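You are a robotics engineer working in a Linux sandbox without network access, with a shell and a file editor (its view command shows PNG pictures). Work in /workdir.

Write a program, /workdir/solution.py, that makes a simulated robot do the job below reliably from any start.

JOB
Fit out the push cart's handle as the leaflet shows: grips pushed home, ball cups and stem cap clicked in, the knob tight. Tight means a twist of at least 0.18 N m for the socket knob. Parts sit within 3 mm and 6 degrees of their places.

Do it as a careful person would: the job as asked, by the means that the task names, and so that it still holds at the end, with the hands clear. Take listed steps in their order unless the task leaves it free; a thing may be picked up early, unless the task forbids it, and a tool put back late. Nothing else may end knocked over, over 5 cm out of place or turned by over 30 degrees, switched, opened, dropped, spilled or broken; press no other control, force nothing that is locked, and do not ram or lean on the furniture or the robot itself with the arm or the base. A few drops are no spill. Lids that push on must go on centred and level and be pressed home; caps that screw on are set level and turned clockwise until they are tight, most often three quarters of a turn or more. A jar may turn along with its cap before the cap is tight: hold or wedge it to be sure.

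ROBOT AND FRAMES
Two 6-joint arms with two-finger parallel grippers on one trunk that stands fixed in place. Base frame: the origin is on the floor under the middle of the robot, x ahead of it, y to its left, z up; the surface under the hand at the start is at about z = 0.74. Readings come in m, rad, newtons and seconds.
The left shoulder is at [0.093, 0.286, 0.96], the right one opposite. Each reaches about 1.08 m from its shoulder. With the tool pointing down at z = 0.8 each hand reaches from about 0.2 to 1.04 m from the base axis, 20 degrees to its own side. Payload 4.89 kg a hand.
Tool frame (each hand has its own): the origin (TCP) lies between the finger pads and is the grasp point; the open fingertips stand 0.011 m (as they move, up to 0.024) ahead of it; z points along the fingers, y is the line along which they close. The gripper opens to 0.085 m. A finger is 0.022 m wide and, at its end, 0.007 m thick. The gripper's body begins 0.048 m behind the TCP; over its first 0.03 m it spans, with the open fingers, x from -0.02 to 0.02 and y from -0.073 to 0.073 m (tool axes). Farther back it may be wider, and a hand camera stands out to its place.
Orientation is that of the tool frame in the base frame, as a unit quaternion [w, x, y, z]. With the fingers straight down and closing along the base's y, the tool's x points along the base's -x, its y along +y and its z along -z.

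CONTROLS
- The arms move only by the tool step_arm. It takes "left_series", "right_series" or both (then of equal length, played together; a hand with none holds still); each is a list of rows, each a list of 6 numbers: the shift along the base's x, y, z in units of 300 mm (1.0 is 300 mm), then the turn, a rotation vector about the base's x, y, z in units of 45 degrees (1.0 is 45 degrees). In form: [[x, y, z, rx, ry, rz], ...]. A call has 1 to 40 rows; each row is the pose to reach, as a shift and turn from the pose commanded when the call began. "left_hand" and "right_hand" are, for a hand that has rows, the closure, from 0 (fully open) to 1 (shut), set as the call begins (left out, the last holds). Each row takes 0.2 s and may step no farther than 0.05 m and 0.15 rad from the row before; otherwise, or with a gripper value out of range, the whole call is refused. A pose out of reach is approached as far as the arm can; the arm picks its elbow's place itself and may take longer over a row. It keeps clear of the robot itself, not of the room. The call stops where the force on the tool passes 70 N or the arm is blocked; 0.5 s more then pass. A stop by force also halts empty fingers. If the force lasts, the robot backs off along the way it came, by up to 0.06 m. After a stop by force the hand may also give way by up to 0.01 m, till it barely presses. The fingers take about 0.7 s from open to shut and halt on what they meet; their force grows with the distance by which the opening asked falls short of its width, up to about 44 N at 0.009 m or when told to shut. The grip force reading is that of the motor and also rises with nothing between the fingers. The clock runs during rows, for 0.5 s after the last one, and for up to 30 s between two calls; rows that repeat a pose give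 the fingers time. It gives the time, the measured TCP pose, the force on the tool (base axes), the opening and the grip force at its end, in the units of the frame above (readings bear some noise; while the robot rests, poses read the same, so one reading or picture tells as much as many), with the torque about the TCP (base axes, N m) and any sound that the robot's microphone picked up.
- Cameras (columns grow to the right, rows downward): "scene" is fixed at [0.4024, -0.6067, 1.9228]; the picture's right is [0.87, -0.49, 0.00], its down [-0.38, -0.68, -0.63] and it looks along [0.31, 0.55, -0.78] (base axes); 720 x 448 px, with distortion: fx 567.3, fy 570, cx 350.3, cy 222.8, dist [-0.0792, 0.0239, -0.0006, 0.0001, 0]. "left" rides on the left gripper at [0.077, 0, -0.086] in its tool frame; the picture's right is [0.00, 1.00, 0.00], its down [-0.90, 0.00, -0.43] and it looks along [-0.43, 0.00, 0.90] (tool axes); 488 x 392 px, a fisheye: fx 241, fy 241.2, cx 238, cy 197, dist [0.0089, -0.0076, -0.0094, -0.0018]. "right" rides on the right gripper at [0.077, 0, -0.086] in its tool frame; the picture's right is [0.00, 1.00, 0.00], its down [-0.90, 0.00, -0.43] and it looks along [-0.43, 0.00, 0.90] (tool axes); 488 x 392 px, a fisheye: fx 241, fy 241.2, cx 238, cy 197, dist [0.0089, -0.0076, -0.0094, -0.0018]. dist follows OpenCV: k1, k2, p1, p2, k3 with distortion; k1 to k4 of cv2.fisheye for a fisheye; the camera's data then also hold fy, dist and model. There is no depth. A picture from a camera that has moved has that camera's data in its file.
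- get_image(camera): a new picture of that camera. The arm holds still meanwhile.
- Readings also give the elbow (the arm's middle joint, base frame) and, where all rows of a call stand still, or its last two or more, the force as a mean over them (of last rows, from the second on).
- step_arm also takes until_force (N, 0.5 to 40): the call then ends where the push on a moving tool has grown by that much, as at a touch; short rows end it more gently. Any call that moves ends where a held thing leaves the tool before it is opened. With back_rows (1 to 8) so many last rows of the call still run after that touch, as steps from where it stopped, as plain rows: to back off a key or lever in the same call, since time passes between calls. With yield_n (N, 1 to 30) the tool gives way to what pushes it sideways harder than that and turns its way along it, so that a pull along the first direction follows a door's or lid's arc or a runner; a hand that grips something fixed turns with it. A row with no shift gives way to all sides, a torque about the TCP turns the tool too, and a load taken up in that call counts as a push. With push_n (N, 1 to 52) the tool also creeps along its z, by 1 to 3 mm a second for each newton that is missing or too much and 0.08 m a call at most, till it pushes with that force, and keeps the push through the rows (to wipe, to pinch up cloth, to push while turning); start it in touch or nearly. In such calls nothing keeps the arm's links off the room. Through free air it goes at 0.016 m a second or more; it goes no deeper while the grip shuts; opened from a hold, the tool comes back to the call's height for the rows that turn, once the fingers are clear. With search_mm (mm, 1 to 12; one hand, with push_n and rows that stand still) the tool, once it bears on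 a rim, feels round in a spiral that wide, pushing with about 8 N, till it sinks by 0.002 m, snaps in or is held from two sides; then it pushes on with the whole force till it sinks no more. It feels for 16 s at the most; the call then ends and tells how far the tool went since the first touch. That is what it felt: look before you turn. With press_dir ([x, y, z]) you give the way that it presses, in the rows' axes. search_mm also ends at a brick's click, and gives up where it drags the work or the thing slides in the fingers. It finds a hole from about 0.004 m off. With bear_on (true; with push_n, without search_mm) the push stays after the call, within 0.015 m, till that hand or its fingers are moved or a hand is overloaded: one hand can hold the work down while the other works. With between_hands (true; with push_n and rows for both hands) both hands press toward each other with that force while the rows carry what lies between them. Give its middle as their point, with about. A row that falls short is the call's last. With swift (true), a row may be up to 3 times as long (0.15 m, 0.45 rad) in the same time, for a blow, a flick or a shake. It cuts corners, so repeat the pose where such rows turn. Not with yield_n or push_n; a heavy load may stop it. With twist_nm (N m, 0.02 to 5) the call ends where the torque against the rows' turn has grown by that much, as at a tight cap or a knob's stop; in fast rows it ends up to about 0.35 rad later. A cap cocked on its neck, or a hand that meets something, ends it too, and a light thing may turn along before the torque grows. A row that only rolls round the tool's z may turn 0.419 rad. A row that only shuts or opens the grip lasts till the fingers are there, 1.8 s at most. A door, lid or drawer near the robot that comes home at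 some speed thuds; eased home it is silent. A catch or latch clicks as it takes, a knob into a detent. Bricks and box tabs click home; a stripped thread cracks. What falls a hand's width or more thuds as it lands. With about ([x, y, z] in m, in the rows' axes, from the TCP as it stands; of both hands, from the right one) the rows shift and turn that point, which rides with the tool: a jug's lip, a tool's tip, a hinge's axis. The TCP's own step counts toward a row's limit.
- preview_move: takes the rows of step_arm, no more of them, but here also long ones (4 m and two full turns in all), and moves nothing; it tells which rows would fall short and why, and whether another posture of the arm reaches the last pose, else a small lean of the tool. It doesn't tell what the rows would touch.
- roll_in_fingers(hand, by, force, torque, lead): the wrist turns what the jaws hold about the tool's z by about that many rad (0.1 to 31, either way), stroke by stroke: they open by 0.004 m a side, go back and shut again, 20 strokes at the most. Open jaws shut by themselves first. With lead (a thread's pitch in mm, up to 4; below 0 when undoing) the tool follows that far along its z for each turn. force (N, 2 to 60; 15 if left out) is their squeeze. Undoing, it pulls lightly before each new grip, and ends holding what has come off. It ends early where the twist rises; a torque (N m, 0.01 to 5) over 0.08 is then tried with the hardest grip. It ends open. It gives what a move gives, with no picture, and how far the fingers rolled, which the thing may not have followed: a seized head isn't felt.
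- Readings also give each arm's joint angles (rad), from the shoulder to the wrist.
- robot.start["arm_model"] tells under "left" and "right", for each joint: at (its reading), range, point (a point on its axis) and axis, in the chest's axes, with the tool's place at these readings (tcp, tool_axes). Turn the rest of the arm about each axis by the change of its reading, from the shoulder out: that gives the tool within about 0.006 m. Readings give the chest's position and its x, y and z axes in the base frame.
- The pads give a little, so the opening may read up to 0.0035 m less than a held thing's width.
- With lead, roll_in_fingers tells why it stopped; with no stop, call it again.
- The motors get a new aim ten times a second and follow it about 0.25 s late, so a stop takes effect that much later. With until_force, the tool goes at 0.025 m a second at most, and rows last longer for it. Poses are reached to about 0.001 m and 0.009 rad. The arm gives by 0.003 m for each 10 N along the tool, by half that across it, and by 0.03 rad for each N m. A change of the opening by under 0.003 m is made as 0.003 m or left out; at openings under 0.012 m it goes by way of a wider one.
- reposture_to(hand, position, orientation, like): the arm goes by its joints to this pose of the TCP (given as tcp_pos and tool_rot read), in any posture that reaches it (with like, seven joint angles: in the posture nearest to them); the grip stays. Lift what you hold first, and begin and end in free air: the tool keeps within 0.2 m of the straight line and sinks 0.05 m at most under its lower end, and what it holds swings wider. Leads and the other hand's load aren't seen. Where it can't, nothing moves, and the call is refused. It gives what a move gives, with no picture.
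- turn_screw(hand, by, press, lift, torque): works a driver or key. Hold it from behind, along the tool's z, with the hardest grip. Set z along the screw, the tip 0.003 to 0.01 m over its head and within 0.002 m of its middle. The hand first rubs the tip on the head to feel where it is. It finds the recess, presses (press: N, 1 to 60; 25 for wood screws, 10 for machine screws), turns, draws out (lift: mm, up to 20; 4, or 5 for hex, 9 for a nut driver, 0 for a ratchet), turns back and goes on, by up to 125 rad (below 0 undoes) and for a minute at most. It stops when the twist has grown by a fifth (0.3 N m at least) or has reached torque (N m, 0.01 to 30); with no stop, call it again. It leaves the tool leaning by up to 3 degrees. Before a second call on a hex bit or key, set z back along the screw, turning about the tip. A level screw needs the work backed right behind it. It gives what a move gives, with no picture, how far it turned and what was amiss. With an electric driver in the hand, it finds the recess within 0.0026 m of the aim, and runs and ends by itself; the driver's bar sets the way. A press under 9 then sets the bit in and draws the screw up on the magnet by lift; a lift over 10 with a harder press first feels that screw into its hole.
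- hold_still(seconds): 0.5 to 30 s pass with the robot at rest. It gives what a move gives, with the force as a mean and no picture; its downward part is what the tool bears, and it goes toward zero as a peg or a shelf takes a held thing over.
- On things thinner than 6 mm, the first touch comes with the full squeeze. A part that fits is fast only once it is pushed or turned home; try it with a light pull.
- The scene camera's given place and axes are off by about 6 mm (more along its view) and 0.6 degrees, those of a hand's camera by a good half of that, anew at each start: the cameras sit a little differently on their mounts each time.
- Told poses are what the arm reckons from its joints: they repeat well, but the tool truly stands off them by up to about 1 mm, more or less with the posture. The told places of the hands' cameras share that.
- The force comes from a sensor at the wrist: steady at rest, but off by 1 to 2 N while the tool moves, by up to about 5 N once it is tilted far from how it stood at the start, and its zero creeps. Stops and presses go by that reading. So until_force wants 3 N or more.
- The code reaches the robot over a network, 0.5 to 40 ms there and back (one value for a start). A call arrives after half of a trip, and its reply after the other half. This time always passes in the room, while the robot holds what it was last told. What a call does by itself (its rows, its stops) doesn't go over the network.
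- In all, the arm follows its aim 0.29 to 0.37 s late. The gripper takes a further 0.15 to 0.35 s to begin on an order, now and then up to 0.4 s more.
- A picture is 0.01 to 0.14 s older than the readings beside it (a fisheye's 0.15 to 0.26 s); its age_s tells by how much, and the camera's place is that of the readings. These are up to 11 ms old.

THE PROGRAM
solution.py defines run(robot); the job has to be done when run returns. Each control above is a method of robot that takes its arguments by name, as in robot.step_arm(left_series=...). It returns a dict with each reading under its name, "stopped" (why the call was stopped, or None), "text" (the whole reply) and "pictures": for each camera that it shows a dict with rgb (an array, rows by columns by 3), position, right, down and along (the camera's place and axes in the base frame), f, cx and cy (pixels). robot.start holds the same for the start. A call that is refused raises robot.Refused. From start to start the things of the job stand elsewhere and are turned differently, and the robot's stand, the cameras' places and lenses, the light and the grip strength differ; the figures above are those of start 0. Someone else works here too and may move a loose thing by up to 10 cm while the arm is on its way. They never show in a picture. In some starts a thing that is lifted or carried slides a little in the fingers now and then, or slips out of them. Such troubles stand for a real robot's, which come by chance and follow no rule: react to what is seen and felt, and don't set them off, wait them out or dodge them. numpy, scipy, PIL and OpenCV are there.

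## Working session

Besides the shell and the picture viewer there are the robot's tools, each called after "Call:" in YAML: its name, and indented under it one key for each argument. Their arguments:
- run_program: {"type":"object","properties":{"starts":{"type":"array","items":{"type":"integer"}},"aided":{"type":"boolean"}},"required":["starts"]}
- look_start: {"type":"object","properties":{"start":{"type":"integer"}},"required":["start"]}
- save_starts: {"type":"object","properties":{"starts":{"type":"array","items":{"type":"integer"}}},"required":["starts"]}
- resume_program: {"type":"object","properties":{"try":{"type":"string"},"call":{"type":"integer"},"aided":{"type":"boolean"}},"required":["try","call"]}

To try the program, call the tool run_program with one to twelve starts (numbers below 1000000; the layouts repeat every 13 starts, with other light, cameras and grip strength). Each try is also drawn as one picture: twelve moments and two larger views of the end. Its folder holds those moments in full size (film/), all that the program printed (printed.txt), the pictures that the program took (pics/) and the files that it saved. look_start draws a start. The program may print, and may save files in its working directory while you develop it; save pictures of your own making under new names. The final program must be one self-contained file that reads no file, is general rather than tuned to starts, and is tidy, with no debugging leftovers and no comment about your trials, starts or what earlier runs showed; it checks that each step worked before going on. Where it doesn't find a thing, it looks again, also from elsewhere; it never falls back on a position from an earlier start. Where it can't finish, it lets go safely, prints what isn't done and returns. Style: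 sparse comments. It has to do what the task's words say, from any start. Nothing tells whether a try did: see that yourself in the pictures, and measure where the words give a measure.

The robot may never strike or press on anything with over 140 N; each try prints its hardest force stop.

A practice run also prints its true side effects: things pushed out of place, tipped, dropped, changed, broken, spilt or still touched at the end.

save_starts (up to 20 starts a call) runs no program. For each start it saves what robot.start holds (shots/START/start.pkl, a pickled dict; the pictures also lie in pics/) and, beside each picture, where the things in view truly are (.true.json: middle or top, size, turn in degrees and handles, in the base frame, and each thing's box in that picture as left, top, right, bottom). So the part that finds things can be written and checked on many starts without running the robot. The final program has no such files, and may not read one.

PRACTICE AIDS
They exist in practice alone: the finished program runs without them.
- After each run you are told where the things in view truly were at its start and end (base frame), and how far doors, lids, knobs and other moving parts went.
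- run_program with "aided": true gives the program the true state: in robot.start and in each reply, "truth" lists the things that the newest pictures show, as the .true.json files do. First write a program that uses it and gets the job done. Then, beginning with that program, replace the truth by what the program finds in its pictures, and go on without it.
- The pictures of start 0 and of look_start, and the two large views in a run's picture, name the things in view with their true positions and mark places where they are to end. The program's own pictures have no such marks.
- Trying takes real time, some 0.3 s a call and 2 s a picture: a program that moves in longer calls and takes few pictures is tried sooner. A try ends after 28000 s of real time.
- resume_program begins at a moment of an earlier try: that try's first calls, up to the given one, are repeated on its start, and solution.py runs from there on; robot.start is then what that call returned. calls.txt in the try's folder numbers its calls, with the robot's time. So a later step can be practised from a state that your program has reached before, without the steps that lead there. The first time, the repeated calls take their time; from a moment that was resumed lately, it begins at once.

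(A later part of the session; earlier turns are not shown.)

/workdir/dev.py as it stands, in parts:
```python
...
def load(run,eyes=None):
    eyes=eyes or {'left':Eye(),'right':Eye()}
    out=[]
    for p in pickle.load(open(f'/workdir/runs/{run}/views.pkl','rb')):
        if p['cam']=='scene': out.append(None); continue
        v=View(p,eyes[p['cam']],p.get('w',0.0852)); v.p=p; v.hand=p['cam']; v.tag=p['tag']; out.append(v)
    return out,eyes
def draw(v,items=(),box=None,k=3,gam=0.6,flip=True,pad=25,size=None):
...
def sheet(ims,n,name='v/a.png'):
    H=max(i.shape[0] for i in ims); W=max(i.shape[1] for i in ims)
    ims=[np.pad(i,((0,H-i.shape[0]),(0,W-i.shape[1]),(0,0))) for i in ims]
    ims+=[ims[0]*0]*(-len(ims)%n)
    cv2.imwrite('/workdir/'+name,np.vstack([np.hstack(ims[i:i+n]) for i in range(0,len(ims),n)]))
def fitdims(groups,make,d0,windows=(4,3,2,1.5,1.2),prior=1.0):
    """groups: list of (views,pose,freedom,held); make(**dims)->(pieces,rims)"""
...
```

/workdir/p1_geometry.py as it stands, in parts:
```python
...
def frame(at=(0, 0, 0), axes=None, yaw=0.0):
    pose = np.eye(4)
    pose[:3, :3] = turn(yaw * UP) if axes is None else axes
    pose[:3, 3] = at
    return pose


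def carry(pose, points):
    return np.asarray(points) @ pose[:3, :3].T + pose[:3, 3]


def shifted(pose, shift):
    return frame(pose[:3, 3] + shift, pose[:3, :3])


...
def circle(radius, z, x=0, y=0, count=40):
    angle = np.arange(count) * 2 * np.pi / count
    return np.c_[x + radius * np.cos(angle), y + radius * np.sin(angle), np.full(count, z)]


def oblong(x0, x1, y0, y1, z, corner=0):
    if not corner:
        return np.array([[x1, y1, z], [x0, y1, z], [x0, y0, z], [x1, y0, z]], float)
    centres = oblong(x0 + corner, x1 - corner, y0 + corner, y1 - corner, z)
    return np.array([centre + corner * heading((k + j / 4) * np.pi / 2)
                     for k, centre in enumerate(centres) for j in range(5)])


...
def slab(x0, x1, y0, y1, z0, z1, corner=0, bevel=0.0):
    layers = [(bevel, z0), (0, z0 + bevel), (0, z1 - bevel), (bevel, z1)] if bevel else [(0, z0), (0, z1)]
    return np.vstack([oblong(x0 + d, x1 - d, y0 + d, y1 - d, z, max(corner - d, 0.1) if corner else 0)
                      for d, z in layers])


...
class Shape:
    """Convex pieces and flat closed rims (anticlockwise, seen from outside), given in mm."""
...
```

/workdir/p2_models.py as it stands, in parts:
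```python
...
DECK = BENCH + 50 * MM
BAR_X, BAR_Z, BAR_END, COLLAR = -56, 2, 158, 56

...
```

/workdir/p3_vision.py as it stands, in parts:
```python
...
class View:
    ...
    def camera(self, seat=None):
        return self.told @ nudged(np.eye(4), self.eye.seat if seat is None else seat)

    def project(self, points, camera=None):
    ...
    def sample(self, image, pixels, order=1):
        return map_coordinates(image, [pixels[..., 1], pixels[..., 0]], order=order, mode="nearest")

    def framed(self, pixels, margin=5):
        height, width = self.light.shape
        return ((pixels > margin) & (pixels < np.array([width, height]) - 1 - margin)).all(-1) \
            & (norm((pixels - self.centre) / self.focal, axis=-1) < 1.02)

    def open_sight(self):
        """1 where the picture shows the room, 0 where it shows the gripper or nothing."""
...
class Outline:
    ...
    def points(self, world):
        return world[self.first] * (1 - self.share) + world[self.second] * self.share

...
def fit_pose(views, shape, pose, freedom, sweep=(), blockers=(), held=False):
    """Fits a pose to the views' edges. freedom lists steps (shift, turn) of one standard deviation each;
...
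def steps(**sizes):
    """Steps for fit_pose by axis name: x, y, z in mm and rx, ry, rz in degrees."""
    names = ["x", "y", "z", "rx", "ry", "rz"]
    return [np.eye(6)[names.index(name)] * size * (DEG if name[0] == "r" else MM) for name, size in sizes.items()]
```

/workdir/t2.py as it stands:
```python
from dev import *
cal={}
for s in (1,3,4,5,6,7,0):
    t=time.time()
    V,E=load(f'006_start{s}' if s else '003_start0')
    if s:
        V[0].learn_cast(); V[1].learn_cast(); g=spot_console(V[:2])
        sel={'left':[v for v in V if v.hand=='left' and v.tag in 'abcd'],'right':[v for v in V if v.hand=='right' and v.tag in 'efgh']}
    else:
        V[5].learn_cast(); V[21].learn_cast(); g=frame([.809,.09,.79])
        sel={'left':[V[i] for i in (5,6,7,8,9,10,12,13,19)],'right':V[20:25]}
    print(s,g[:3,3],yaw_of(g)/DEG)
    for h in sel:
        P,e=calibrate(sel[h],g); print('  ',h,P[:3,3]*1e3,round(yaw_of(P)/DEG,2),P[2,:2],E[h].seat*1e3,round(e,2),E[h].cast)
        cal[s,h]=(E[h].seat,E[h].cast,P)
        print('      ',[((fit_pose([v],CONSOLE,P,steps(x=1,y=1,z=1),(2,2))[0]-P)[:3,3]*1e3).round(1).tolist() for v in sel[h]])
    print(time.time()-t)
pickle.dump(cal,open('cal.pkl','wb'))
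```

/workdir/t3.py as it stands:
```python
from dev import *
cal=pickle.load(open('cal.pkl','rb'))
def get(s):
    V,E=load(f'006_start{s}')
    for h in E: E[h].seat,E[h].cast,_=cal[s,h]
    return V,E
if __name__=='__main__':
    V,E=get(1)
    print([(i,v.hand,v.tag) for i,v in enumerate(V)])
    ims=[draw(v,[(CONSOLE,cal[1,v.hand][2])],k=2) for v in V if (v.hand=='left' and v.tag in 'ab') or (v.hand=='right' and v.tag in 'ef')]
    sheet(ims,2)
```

```bash
cd /workdir && python3 - <<'EOF'
s=open('p2_models.py').read()
i=s.index('BAR_X, BAR_Z')
s=s[:i]+'''BAR_X, BAR_Z, BAR_END, COLLAR = -56, 3.6, 158.2, 56


def along_bar(points):
    return points[:, [0, 2, 1]] + [BAR_X, 0, BAR_Z]


CONSOLE = Shape(
    [slab(-26, 86, -110, 110, -26, 0, 11.5), slab(20.2, 72, -206.2, -90, -26, 0, 11.5),
     slab(28.2, 63.8, 100, 130.3, -26, 0, 3), slab(-74, -26, -23, 23, -14.4, 20.2, 3, 1.5),
     along_bar(rod(11, -BAR_END, BAR_END, 1.5)), along_bar(rod(15.7, COLLAR - 4, COLLAR)),
     along_bar(rod(15.7, -COLLAR, 4 - COLLAR))],
    [circle(12.7, 0, 0, y) for y in (-60, 0, 60)] + [circle(2.75, 0, 60, y) for y in (-12, -40, -68)]
    + [circle(6.7, 0, -4, -96), circle(4, 0, 60, -96), oblong(35.6, 78.2, 9.7, 100.4, 0),
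       oblong(35.5, 56.6, 115.7, 126.8, 0)], "grey")
'''
open('p2_models.py','w').write(s)
EOF
python3 t2.py | grep -v '^       '; cat > t5.py <<'EOF'
from t3 import *
G=[]
for s in (1,3,4,5,6,7):
    V,E=get(s)
    for h in E: G.append(([v for v in V if v.hand==h and v.tag in ('abcd' if h=='left' else 'efgh')],cal[s,h][2],[],False))
out=[]
for nm,d in (('stem',dict(x=-55,y=0,r=4.5,z0=20.2,z1=28)),('stud',dict(x=46,y=-130,r=3.5,z0=0,z1=17)),('pin',dict(x=46,y=-152,r=2.7,z0=0,z1=7))):
    z0=d.pop('z0')
    sh,_=fitdims(G,lambda x,y,r,z1:([rod(r,z0,z1,0.5,x,y)],[]),d)
    out+=[draw(v,[(sh,g[1])],k=8,size=(36,36)) for g in G[2:4] for v in g[0] if v.framed(v.project(carry(g[1],sh.middle))) ][-6:]
sheet(out,6)
EOF
python3 t5.py
```

```text
1 [0.805 0.09  0.79 ] 0.0
   left [810.2823  90.2554 789.8166] -0.06 [ 0.0004 -0.0001] [-2.5409 -0.2429  2.6898 -2.8134  6.1344 -2.8067] 0.14 [ 0.0657 -0.0585]
   right [808.559   90.6185 788.9744] 0.11 [ 0.001  -0.0012] [ 0.9797  5.2808  1.7319 -0.9913  2.5337 -4.3989] 0.13 [ 0.0376 -0.0389]
3.0726253986358643
3 [0.808 0.093 0.79 ] 0.0
   left [809.5496  90.5593 789.7453] 0.03 [ 0.0002 -0.0001] [-0.3312 -0.1568 -0.7566  1.1818  6.664  11.0164] 0.14 [ 0.0651 -0.0829]
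   right [808.5727  90.8584 788.1689] -0.08 [-0.     -0.0003] [-0.1109  0.9853  4.0082  1.9608 -1.1628  1.1845] 0.15 [ 0.0679 -0.0717]
2.8176186084747314
4 [0.811 0.09  0.79 ] 0.0
   left [809.4439  89.0307 790.6081] -0.12 [ 0.0004 -0.0004] [ 0.0052  0.0517 -1.5522  5.2115  2.6475 -1.2521] 0.13 [0.0123 0.0048]
   right [810.1494  89.9706 789.316 ] -0.06 [ 0.0005 -0.0006] [-2.4715 -0.145  -5.6446  2.9976  4.486  -3.8163] 0.12 [-0.0025  0.0153]
2.682441473007202
5 [0.805 0.087 0.79 ] 0.0
   left [808.9     90.4746 789.7723] -0.16 [ 0.0019 -0.0004] [-0.2944  2.1152 -0.7571  1.5702 -4.3188 -0.3721] 0.13 [0.0225 0.0262]
   right [808.2172  89.87   789.0613] 0.02 [ 0.0015 -0.0004] [ 2.4027  0.7578  1.2698 -8.7878  4.3817  5.7163] 0.13 [ 0.0604 -0.0501]
2.811048746109009
6 [0.808 0.09  0.79 ] 0.0
   left [808.5551  90.3579 789.3657] 0.08 [ 0.0001 -0.0018] [-2.5408  4.4109  0.1946  0.4515  1.0955 -3.1861] 0.15 [ 0.0099 -0.0351]
   right [809.1174  88.9462 789.3109] -0.08 [ 0.0007 -0.0026] [ 0.9947 -0.5281  2.3401  4.3977  3.2507 -1.0727] 0.12 [ 0.0467 -0.068 ]
2.921988010406494
7 [0.805 0.093 0.79 ] 0.0
   left [809.0473  90.6231 788.5534] 0.01 [ 0.0001 -0.0001] [-2.726  -3.2702 -1.5932 -1.4082 -1.5862  2.9405] 0.15 [ 0.0046 -0.0049]
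   right [809.0455  90.3806 788.3731] 0.04 [ 0.0001 -0.0004] [-0.7524  0.668   6.0277 -7.239   1.4844  3.641 ] 0.13 [ 0.0332 -0.0162]
3.0312321186065674
0 [0.809 0.09  0.79 ] 0.0
   left [808.3183  90.0106 788.9679] -0.1 [ 0.0008 -0.0027] [ 1.9174 -2.358  -0.5022  4.1026 -4.3272 -0.229 ] 0.16 [ 0.0858 -0.0911]
   right [809.9114  89.5967 790.6815] 0.0 [ 0.0005 -0.0026] [-0.5683  0.0751  3.2614  4.3355  3.8666 -4.9367] 0.19 [ 0.0225 -0.0551]
4.219502925872803
{'x': -53.8, 'y': -0.08, 'r': 4.31, 'z1': 29.51} med 0.27
{'x': 45.87, 'y': -129.53, 'r': 3.08, 'z1': 20.5} med 0.32
{'x': 46.23, 'y': -152.2, 'r': 2.9, 'z1': 6.3} med 0.23
```

View /workdir/v/a.png

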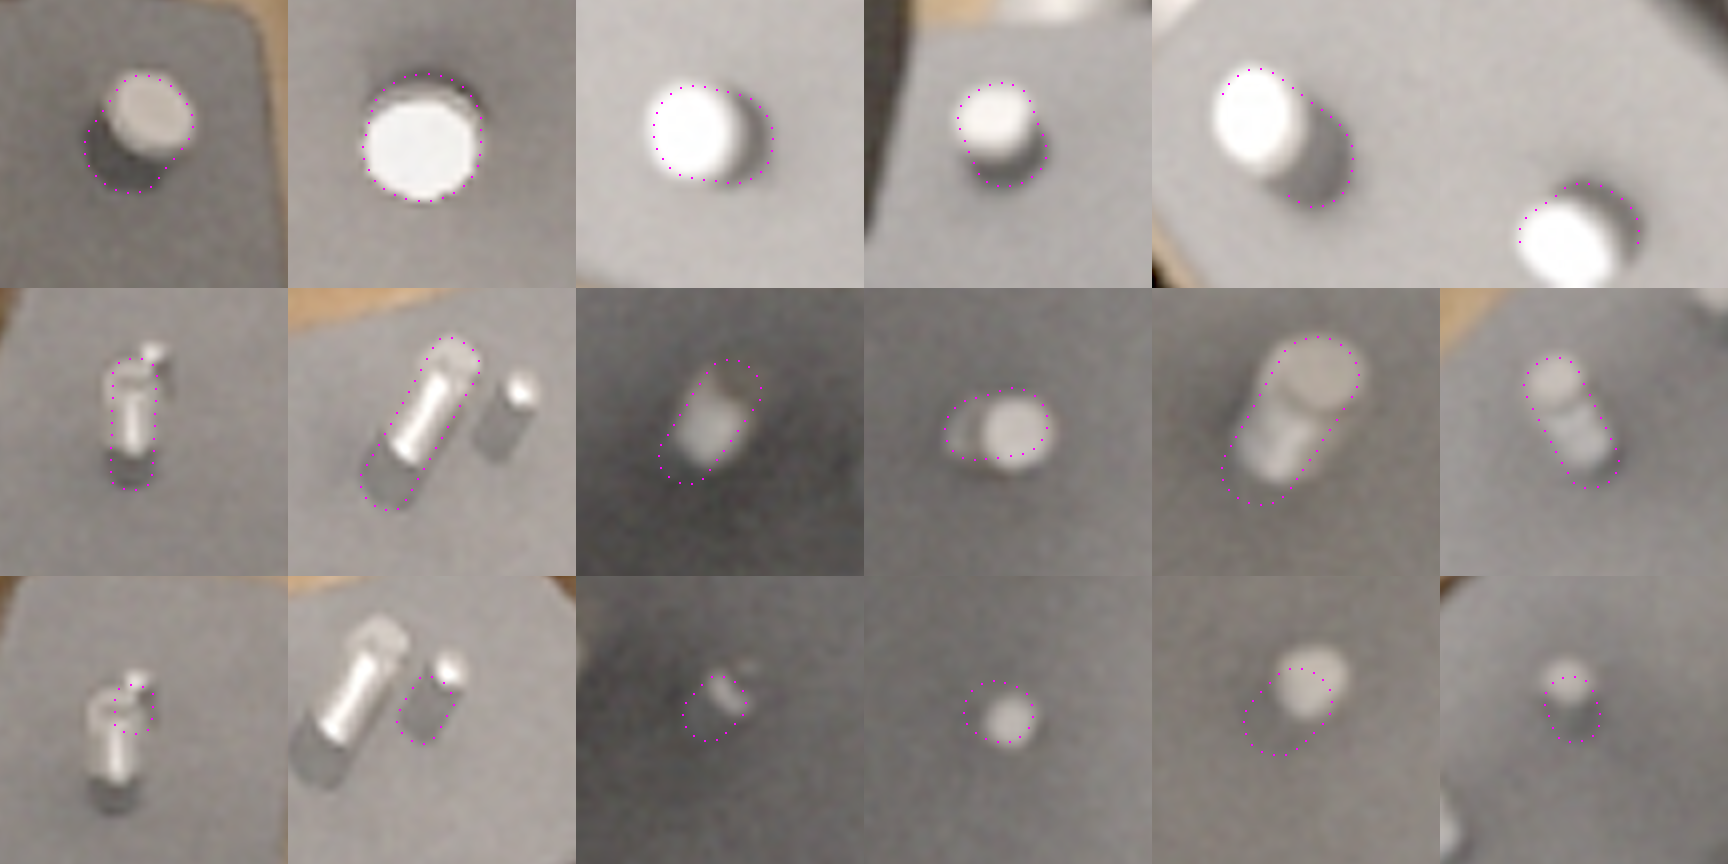

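```bash
cd /workdir && cat > t6.py <<'EOF'
from t3 import *
RUNS={s:get(s)[0] for s in (1,3,4,5,6,7)}
def truths(s,name):
    seen={}
    for v in RUNS[s]:
        for t in v.p['truth'] or []:
            if t['name']==name: seen[tuple(np.round(t['centre'][:2],2))]=t
    return list(seen.values())
def groups(name,off=0,maxd=0.27,free=None):
    G=[]
    for s in RUNS:
        for t in truths(s,name):
            P=frame([*t['centre'][:2],t['foot_top_z'][0]],yaw=t['yaw']*DEG); P=shifted(P,P[:3,0]*off*MM)
            vs=[v for v in RUNS[s] if norm(v.camera()[:3,3]-t['centre'])<maxd and v.framed(v.project(t['centre']),30) and v.sample(v.open_sight(),v.project([t['centre']]))[0]>.9]
            if vs: G.append((vs,P,free or steps(x=1,y=1,z=0.5),False))
    return G
def show(G,sh,P,n=12,k=4,size=(100,100),cols=4):
    L=sorted([(norm(v.camera()[:3,3]-p[:3,3]),i,j) for i,(g,p) in enumerate(zip(G,P)) for j,v in enumerate(g[0])])[:n]
    return [draw(G[i][0][j],[(sh,P[i])],k=k,size=size) for _,i,j in L]
if __name__=='__main__':
    out=[]
    G=groups('stem cap'); sh,P=fitdims(G,lambda r,h,b:([rod(r,0,h,b)],[]),dict(r=14,h=14,b=1.2)); out+=show(G,sh,P,4,6,(64,64))
    G=groups('ball cup'); sh,P=fitdims(G,lambda r,h,b,pr,ph,ir:([rod(r,ph,h,b),rod(pr,0,ph+1,.8)],[circle(ir,h)]),dict(r=20,h=22,b=1,pr=12,ph=10,ir=14.5)); out+=show(G,sh,P,4,6,(64,64))
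    G=groups('foam grip',free=steps(x=1,y=1,z=.5,rz=.5)); sh,P=fitdims(G,lambda r,h,b:([rod(r,-h,h,b)[:,[2,0,1]]+[0,0,r]],[]),dict(r=16.5,h=50,b=1.5)); out+=show(G,sh,P,4,3,(128,128))
    G=groups('console lid',free=steps(x=1,y=1,z=.5,rz=.5)); sh,P=fitdims(G,lambda a,b,z0,z1,ra,rb,c:([slab(-a,a,-b,b,z0,z1,c),slab(-45,45,-21,21,0,z0+1),slab(-ra,ra,-rb,rb,z1-1,24,1)],[oblong(-ra,ra,-rb,rb,24)]),dict(a=49,b=25,z0=6,z1=10,ra=22,rb=5,c=2)); out+=show(G,sh,P,4,3,(128,128))
    sheet(out,4)
EOF
time python3 t6.py
```

```text
{'r': 13.99, 'h': 13.69, 'b': 1.35} med 0.09
{'r': 20.13, 'h': 22.35, 'b': 0.87, 'pr': 12.0, 'ph': 6.84, 'ir': 14.99} med 0.15
{'r': 17.01, 'h': 49.98, 'b': 1.97} med 0.09
{'a': 48.6, 'b': 24.41, 'z0': 1.97, 'z1': 13.6, 'ra': 20.64, 'rb': 3.64, 'c': 3.84} med 0.16
real	0m5.705s
user	0m8.325s
sys	0m0.710s
```

View /workdir/v/a.png

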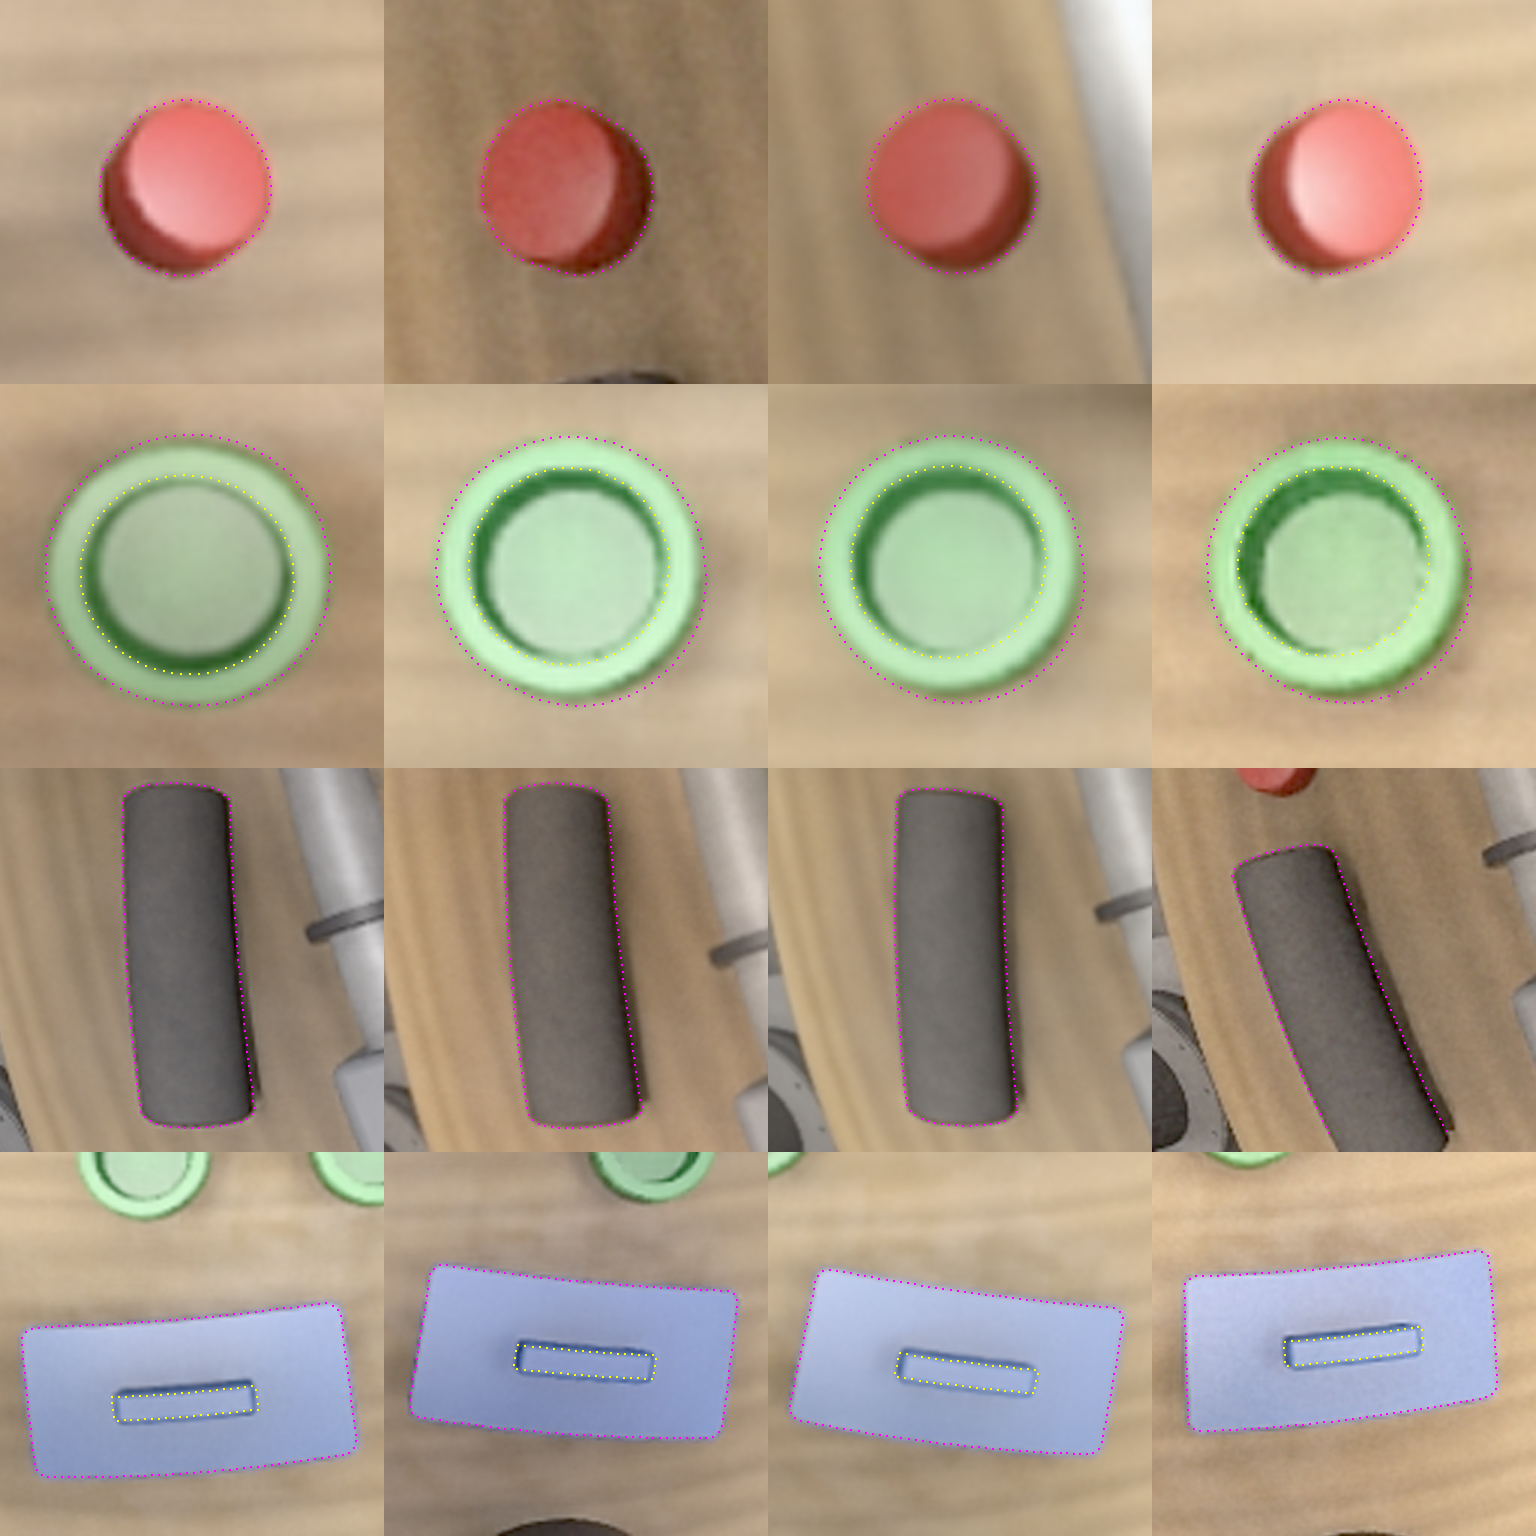

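```bash
cd /workdir && cat > t7.py <<'EOF'
from t6 import *
V,E=load('004_start0')
for h in E: E[h].seat,E[h].cast,_=cal[0,h]
print([(i,v.hand,v.tag,round(v.opening,3)) for i,v in enumerate(V) if v])
V2,E2=load('005_start2')
print([(i,v.hand,v.tag,round(v.opening,3)) for i,v in enumerate(V2) if v])
out=[]
G=groups('drink holder',0,0.33); out+=show(G,Shape([rod(38,0,56)]),[shifted(g[1],-7.5*MM*g[1][:3,0]) for g in G],4,3,(140,140))
G=groups('umbrella socket',0,0.3); out+=show(G,Shape([slab(-44.5,44.5,-21,21,0,.1)]),[g[1] for g in G],4,3,(140,140))
G=groups('umbrella tube',0,0.3); out+=show(G,Shape([rod(16,0,100),rod(18,100,110)]),[g[1] for g in G],4,3,(140,140))
sheet(out,4)
EOF
time python3 t7.py
```

```text
[(0, 'left', 'closed', 0.0), (1, 'left', 'cap above', 0.085), (2, 'left', 'cap shut', 0.028), (3, 'right', 'cap side', 0.085), (4, 'left', 'cap held', 0.028), (5, 'right', 'cap under', 0.085), (6, 'left', 'cup above', 0.085), (7, 'left', 'cup shut', 0.039), (8, 'right', 'cup side', 0.085), (9, 'left', 'cup held', 0.039), (10, 'right', 'cup under', 0.085), (11, 'left', 'lid above', 0.085), (12, 'left', 'lid shut', 0.01), (13, 'right', 'lid side', 0.085), (14, 'left', 'lid held', 0.01), (15, 'right', 'lid under', 0.085), (16, 'left', 'holder above', 0.085), (17, 'left', 'holder shut', 0.019), (18, 'right', 'holder side', 0.085), (19, 'left', 'holder held', 0.019), (20, 'right', 'holder under', 0.085), (21, 'left', 'grip above', 0.085), (22, 'left', 'grip shut', 0.023), (23, 'right', 'grip side', 0.085), (24, 'left', 'grip held', 0.023), (25, 'right', 'grip under', 0.085)]
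[(0, 'left', 'holder', 0.085), (1, 'left', 'holder', 0.085), (2, 'left', 'holder side', 0.085), (3, 'left', 'holder side', 0.085), (4, 'right', 'rack', 0.085), (5, 'right', 'rack', 0.085), (6, 'right', 'rack', 0.085), (7, 'right', 'socket knob', 0.085), (8, 'right', 'tube', 0.085), (9, 'right', 'tee above', 0.025), (10, 'right', 'tee shut', 0.011), (11, 'left', 'tee side', 0.085), (12, 'right', 'tee held', 0.011), (13, 'right', 'pencil above', 0.025), (14, 'right', 'pencil shut', 0.007), (15, 'left', 'pencil side', 0.085), (16, 'right', 'pencil held', 0.007), (17, 'right', 'brush above', 0.032), (18, 'right', 'brush shut', 0.018), (19, 'left', 'brush side', 0.085), (20, 'right', 'brush held', 0.018), (21, 'right', 'tube above', 0.06), (22, 'right', 'tube shut', 0.035), (23, 'left', 'tube side', 0.085), (24, 'right', 'tube held', 0.035)]
real	0m2.013s
user	0m1.629s
sys	0m0.612s
```

View /workdir/v/a.png

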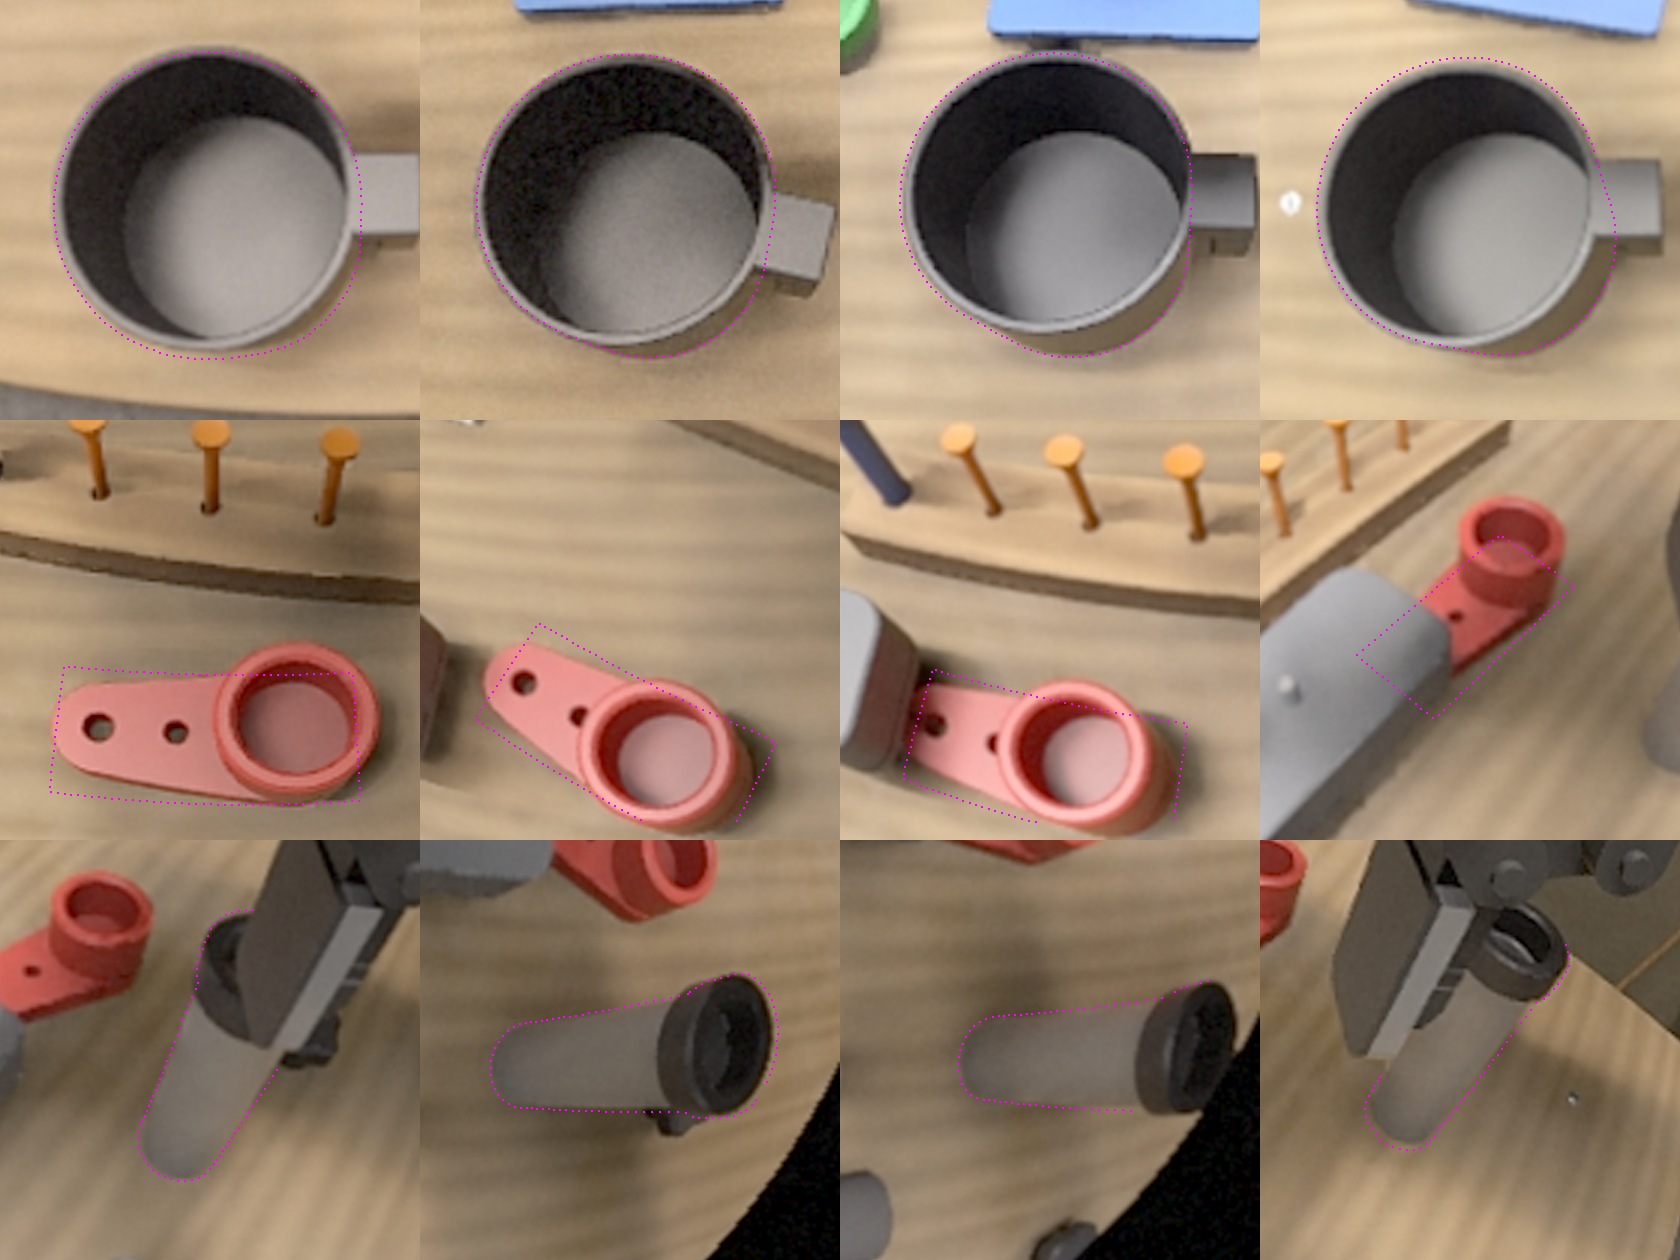

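```bash
cd /workdir && cat > t8.py <<'EOF'
from t6 import *
V,E=load('004_start0')
for h in E: E[h].seat,E[h].cast,_=cal[0,h]
V2,E2=load('005_start2')
sheet([draw(v,k=2,box=(90,40,400,330)) for v in (V2[1],V2[2],V2[3],V[8],V[13],V[15])],3)
EOF
python3 t8.py
```

```text
(no output)
```

View /workdir/v/a.png

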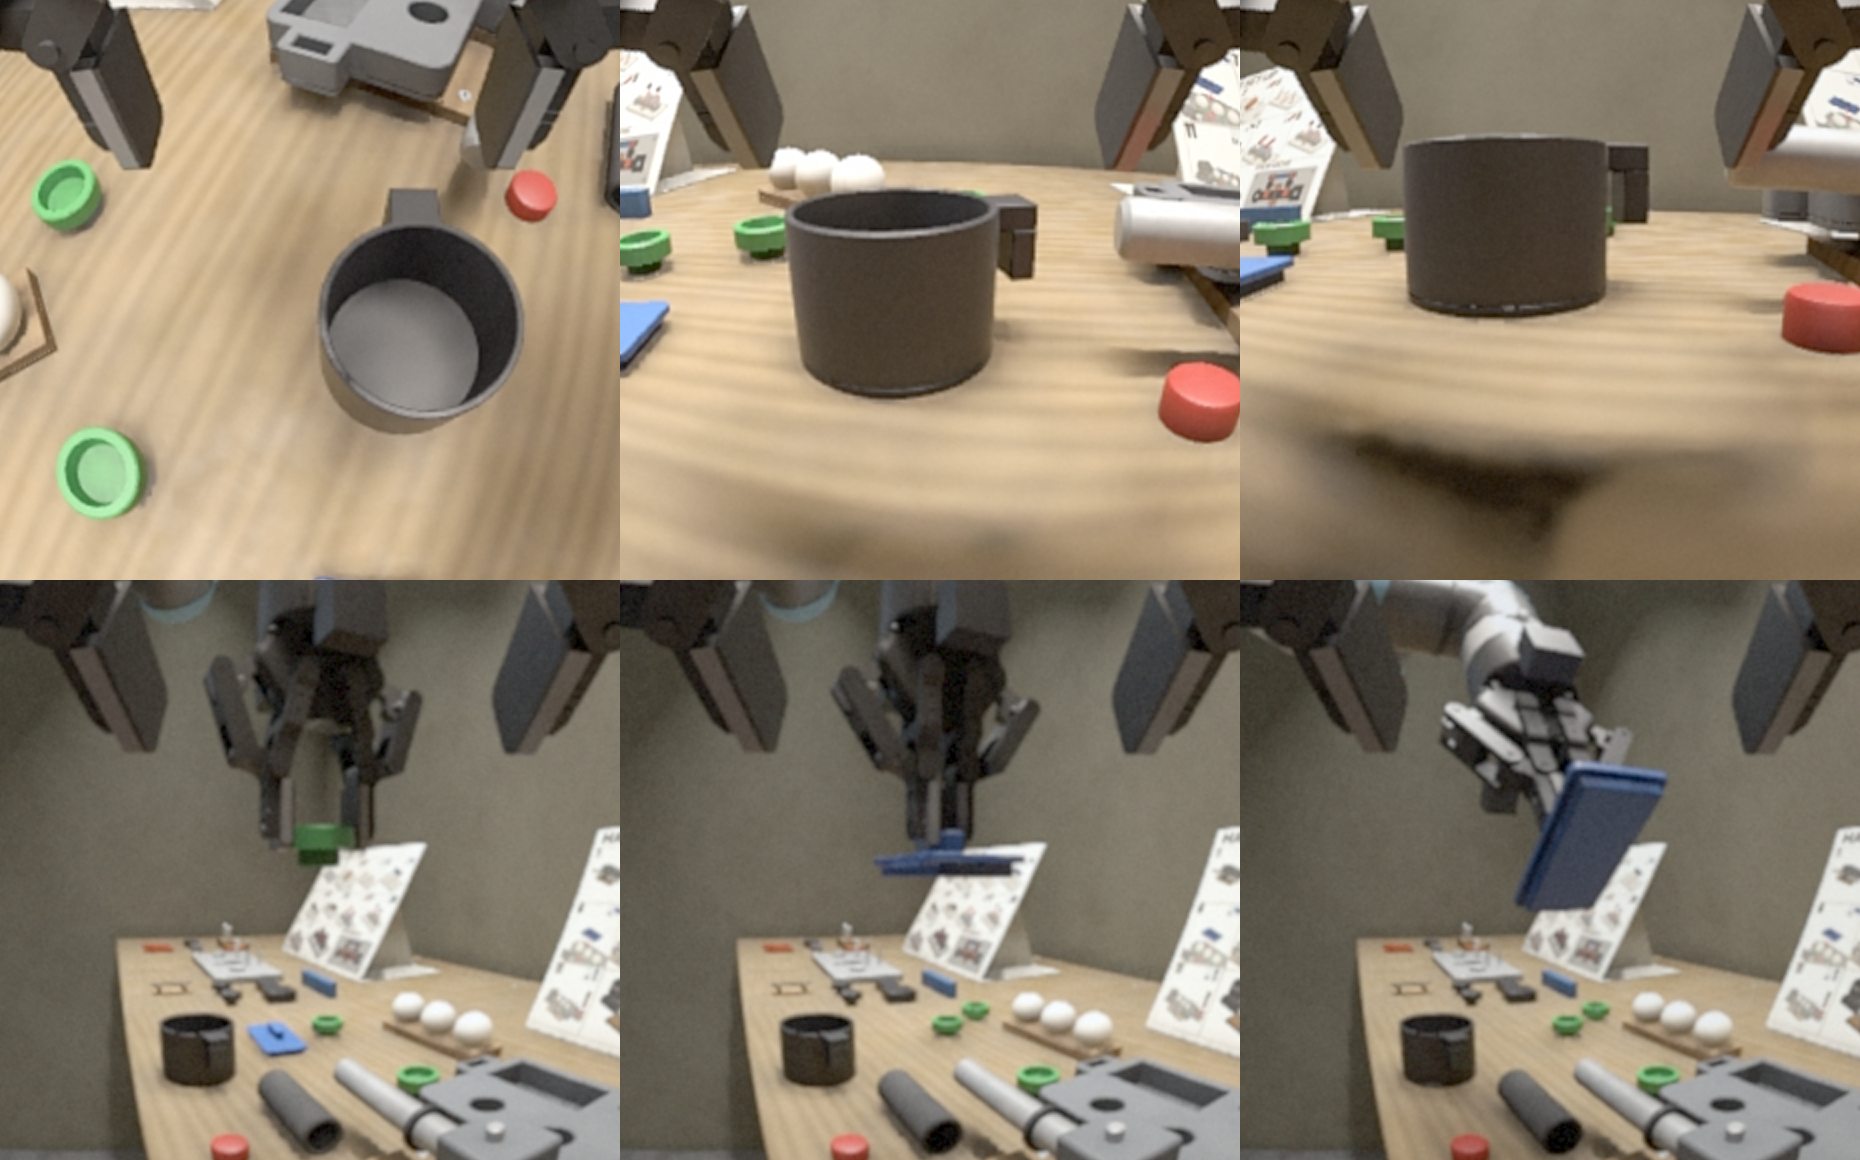

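```bash
cd /workdir && cat > t9.py <<'EOF'
from t6 import *
V2,E2=load('005_start2')
out=[]
F=steps(x=1,y=1,z=.5,rz=.5)
G=groups('drink holder',-7.5,0.33,F)
t=[t for v in V2[:4] for t in v.p['truth'] if t['name']=='drink holder'][0]
P=frame([*t['centre'][:2],.74],yaw=t['yaw']*DEG); P=shifted(P,P[:3,0]*-7.5*MM)
for v in V2[:4]:
    sh=Shape([rod(38,0,56),slab(36,53,-10,10,46,56),slab(43,53,-10,10,26,50)],[circle(35,56)])
    p,s=fit_pose([v],sh,P,steps(x=1,y=1,z=1,rz=1),(8,8,8)); print(s,(p-P)[:3,3]); G.append(([v],p,steps(x=2,y=2,z=2,rz=1,rx=.3,ry=.3),False))
sh,P=fitdims(G,lambda r,ir,h,x0,x1,w,zb,zt:([rod(r,0,h,.6),slab(36,x1,-w,w,zb,h),slab(x0,x1,-w,w,zt,50)],[circle(ir,h)]),dict(r=38,ir=35,h=56,x0=43,x1=53,w=10,zb=46,zt=26),windows=(3,2,1.5,1.2))
out+=[draw(G[i][0][0],[(sh,P[i])],k=3,size=(140,140)) for i in (0,-3,-2,-1)]
G=groups('umbrella socket',0,0.3,F)
def sock(tr,bx,br,ft,ir,hr,px,pr,h0,fr):
    return [np.vstack([rod(tr,0,ft,.5,h0),rod(fr,0,ft,.5,bx)]),rod(br,0,36,1,bx)],[circle(ir,36,bx),circle(hr,ft,h0),circle(pr,ft,px)]
sh,P=fitdims(G,sock,dict(tr=13,bx=23.5,br=21,ft=8,ir=16.5,hr=4.5,px=-9,pr=3.5,h0=-31,fr=21))
out+=show(G,sh,P,4,3,(140,140))
G=groups('umbrella tube',0,0.3)
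sh,P=fitdims(G,lambda r,cr,cz,ir:([rod(r,0,100,1),rod(cr,cz,110,1)],[circle(ir,110)]),dict(r=16,cr=18,cz=98,ir=13)); out+=show(G,sh,P,4,3,(140,140))
sheet(out,4)
EOF
time python3 t9.py
```

```text
0.8914728682170543 [ 0.0038 -0.0007  0.0017]
0.9097744360902256 [ 0.0025 -0.0044  0.0021]
0.848 [0.0027 0.0004 0.0039]
0.9106145251396648 [0.0028 0.0005 0.0042]
{'r': 38.06, 'ir': 35.31, 'h': 55.66, 'x0': 41.92, 'x1': 52.94, 'w': 9.65, 'zb': 40.76, 'zt': 26.33} med 0.16
{'tr': 13.72, 'bx': 22.78, 'br': 20.63, 'ft': 11.95, 'ir': 15.85, 'hr': 4.35, 'px': -8.82, 'pr': 3.19, 'h0': -30.46, 'fr': 20.71} med 0.21
{'r': 14.96, 'cr': 18.16, 'cz': 97.45, 'ir': 12.81} med 0.17
real	0m5.756s
user	0m9.133s
sys	0m0.435s
```

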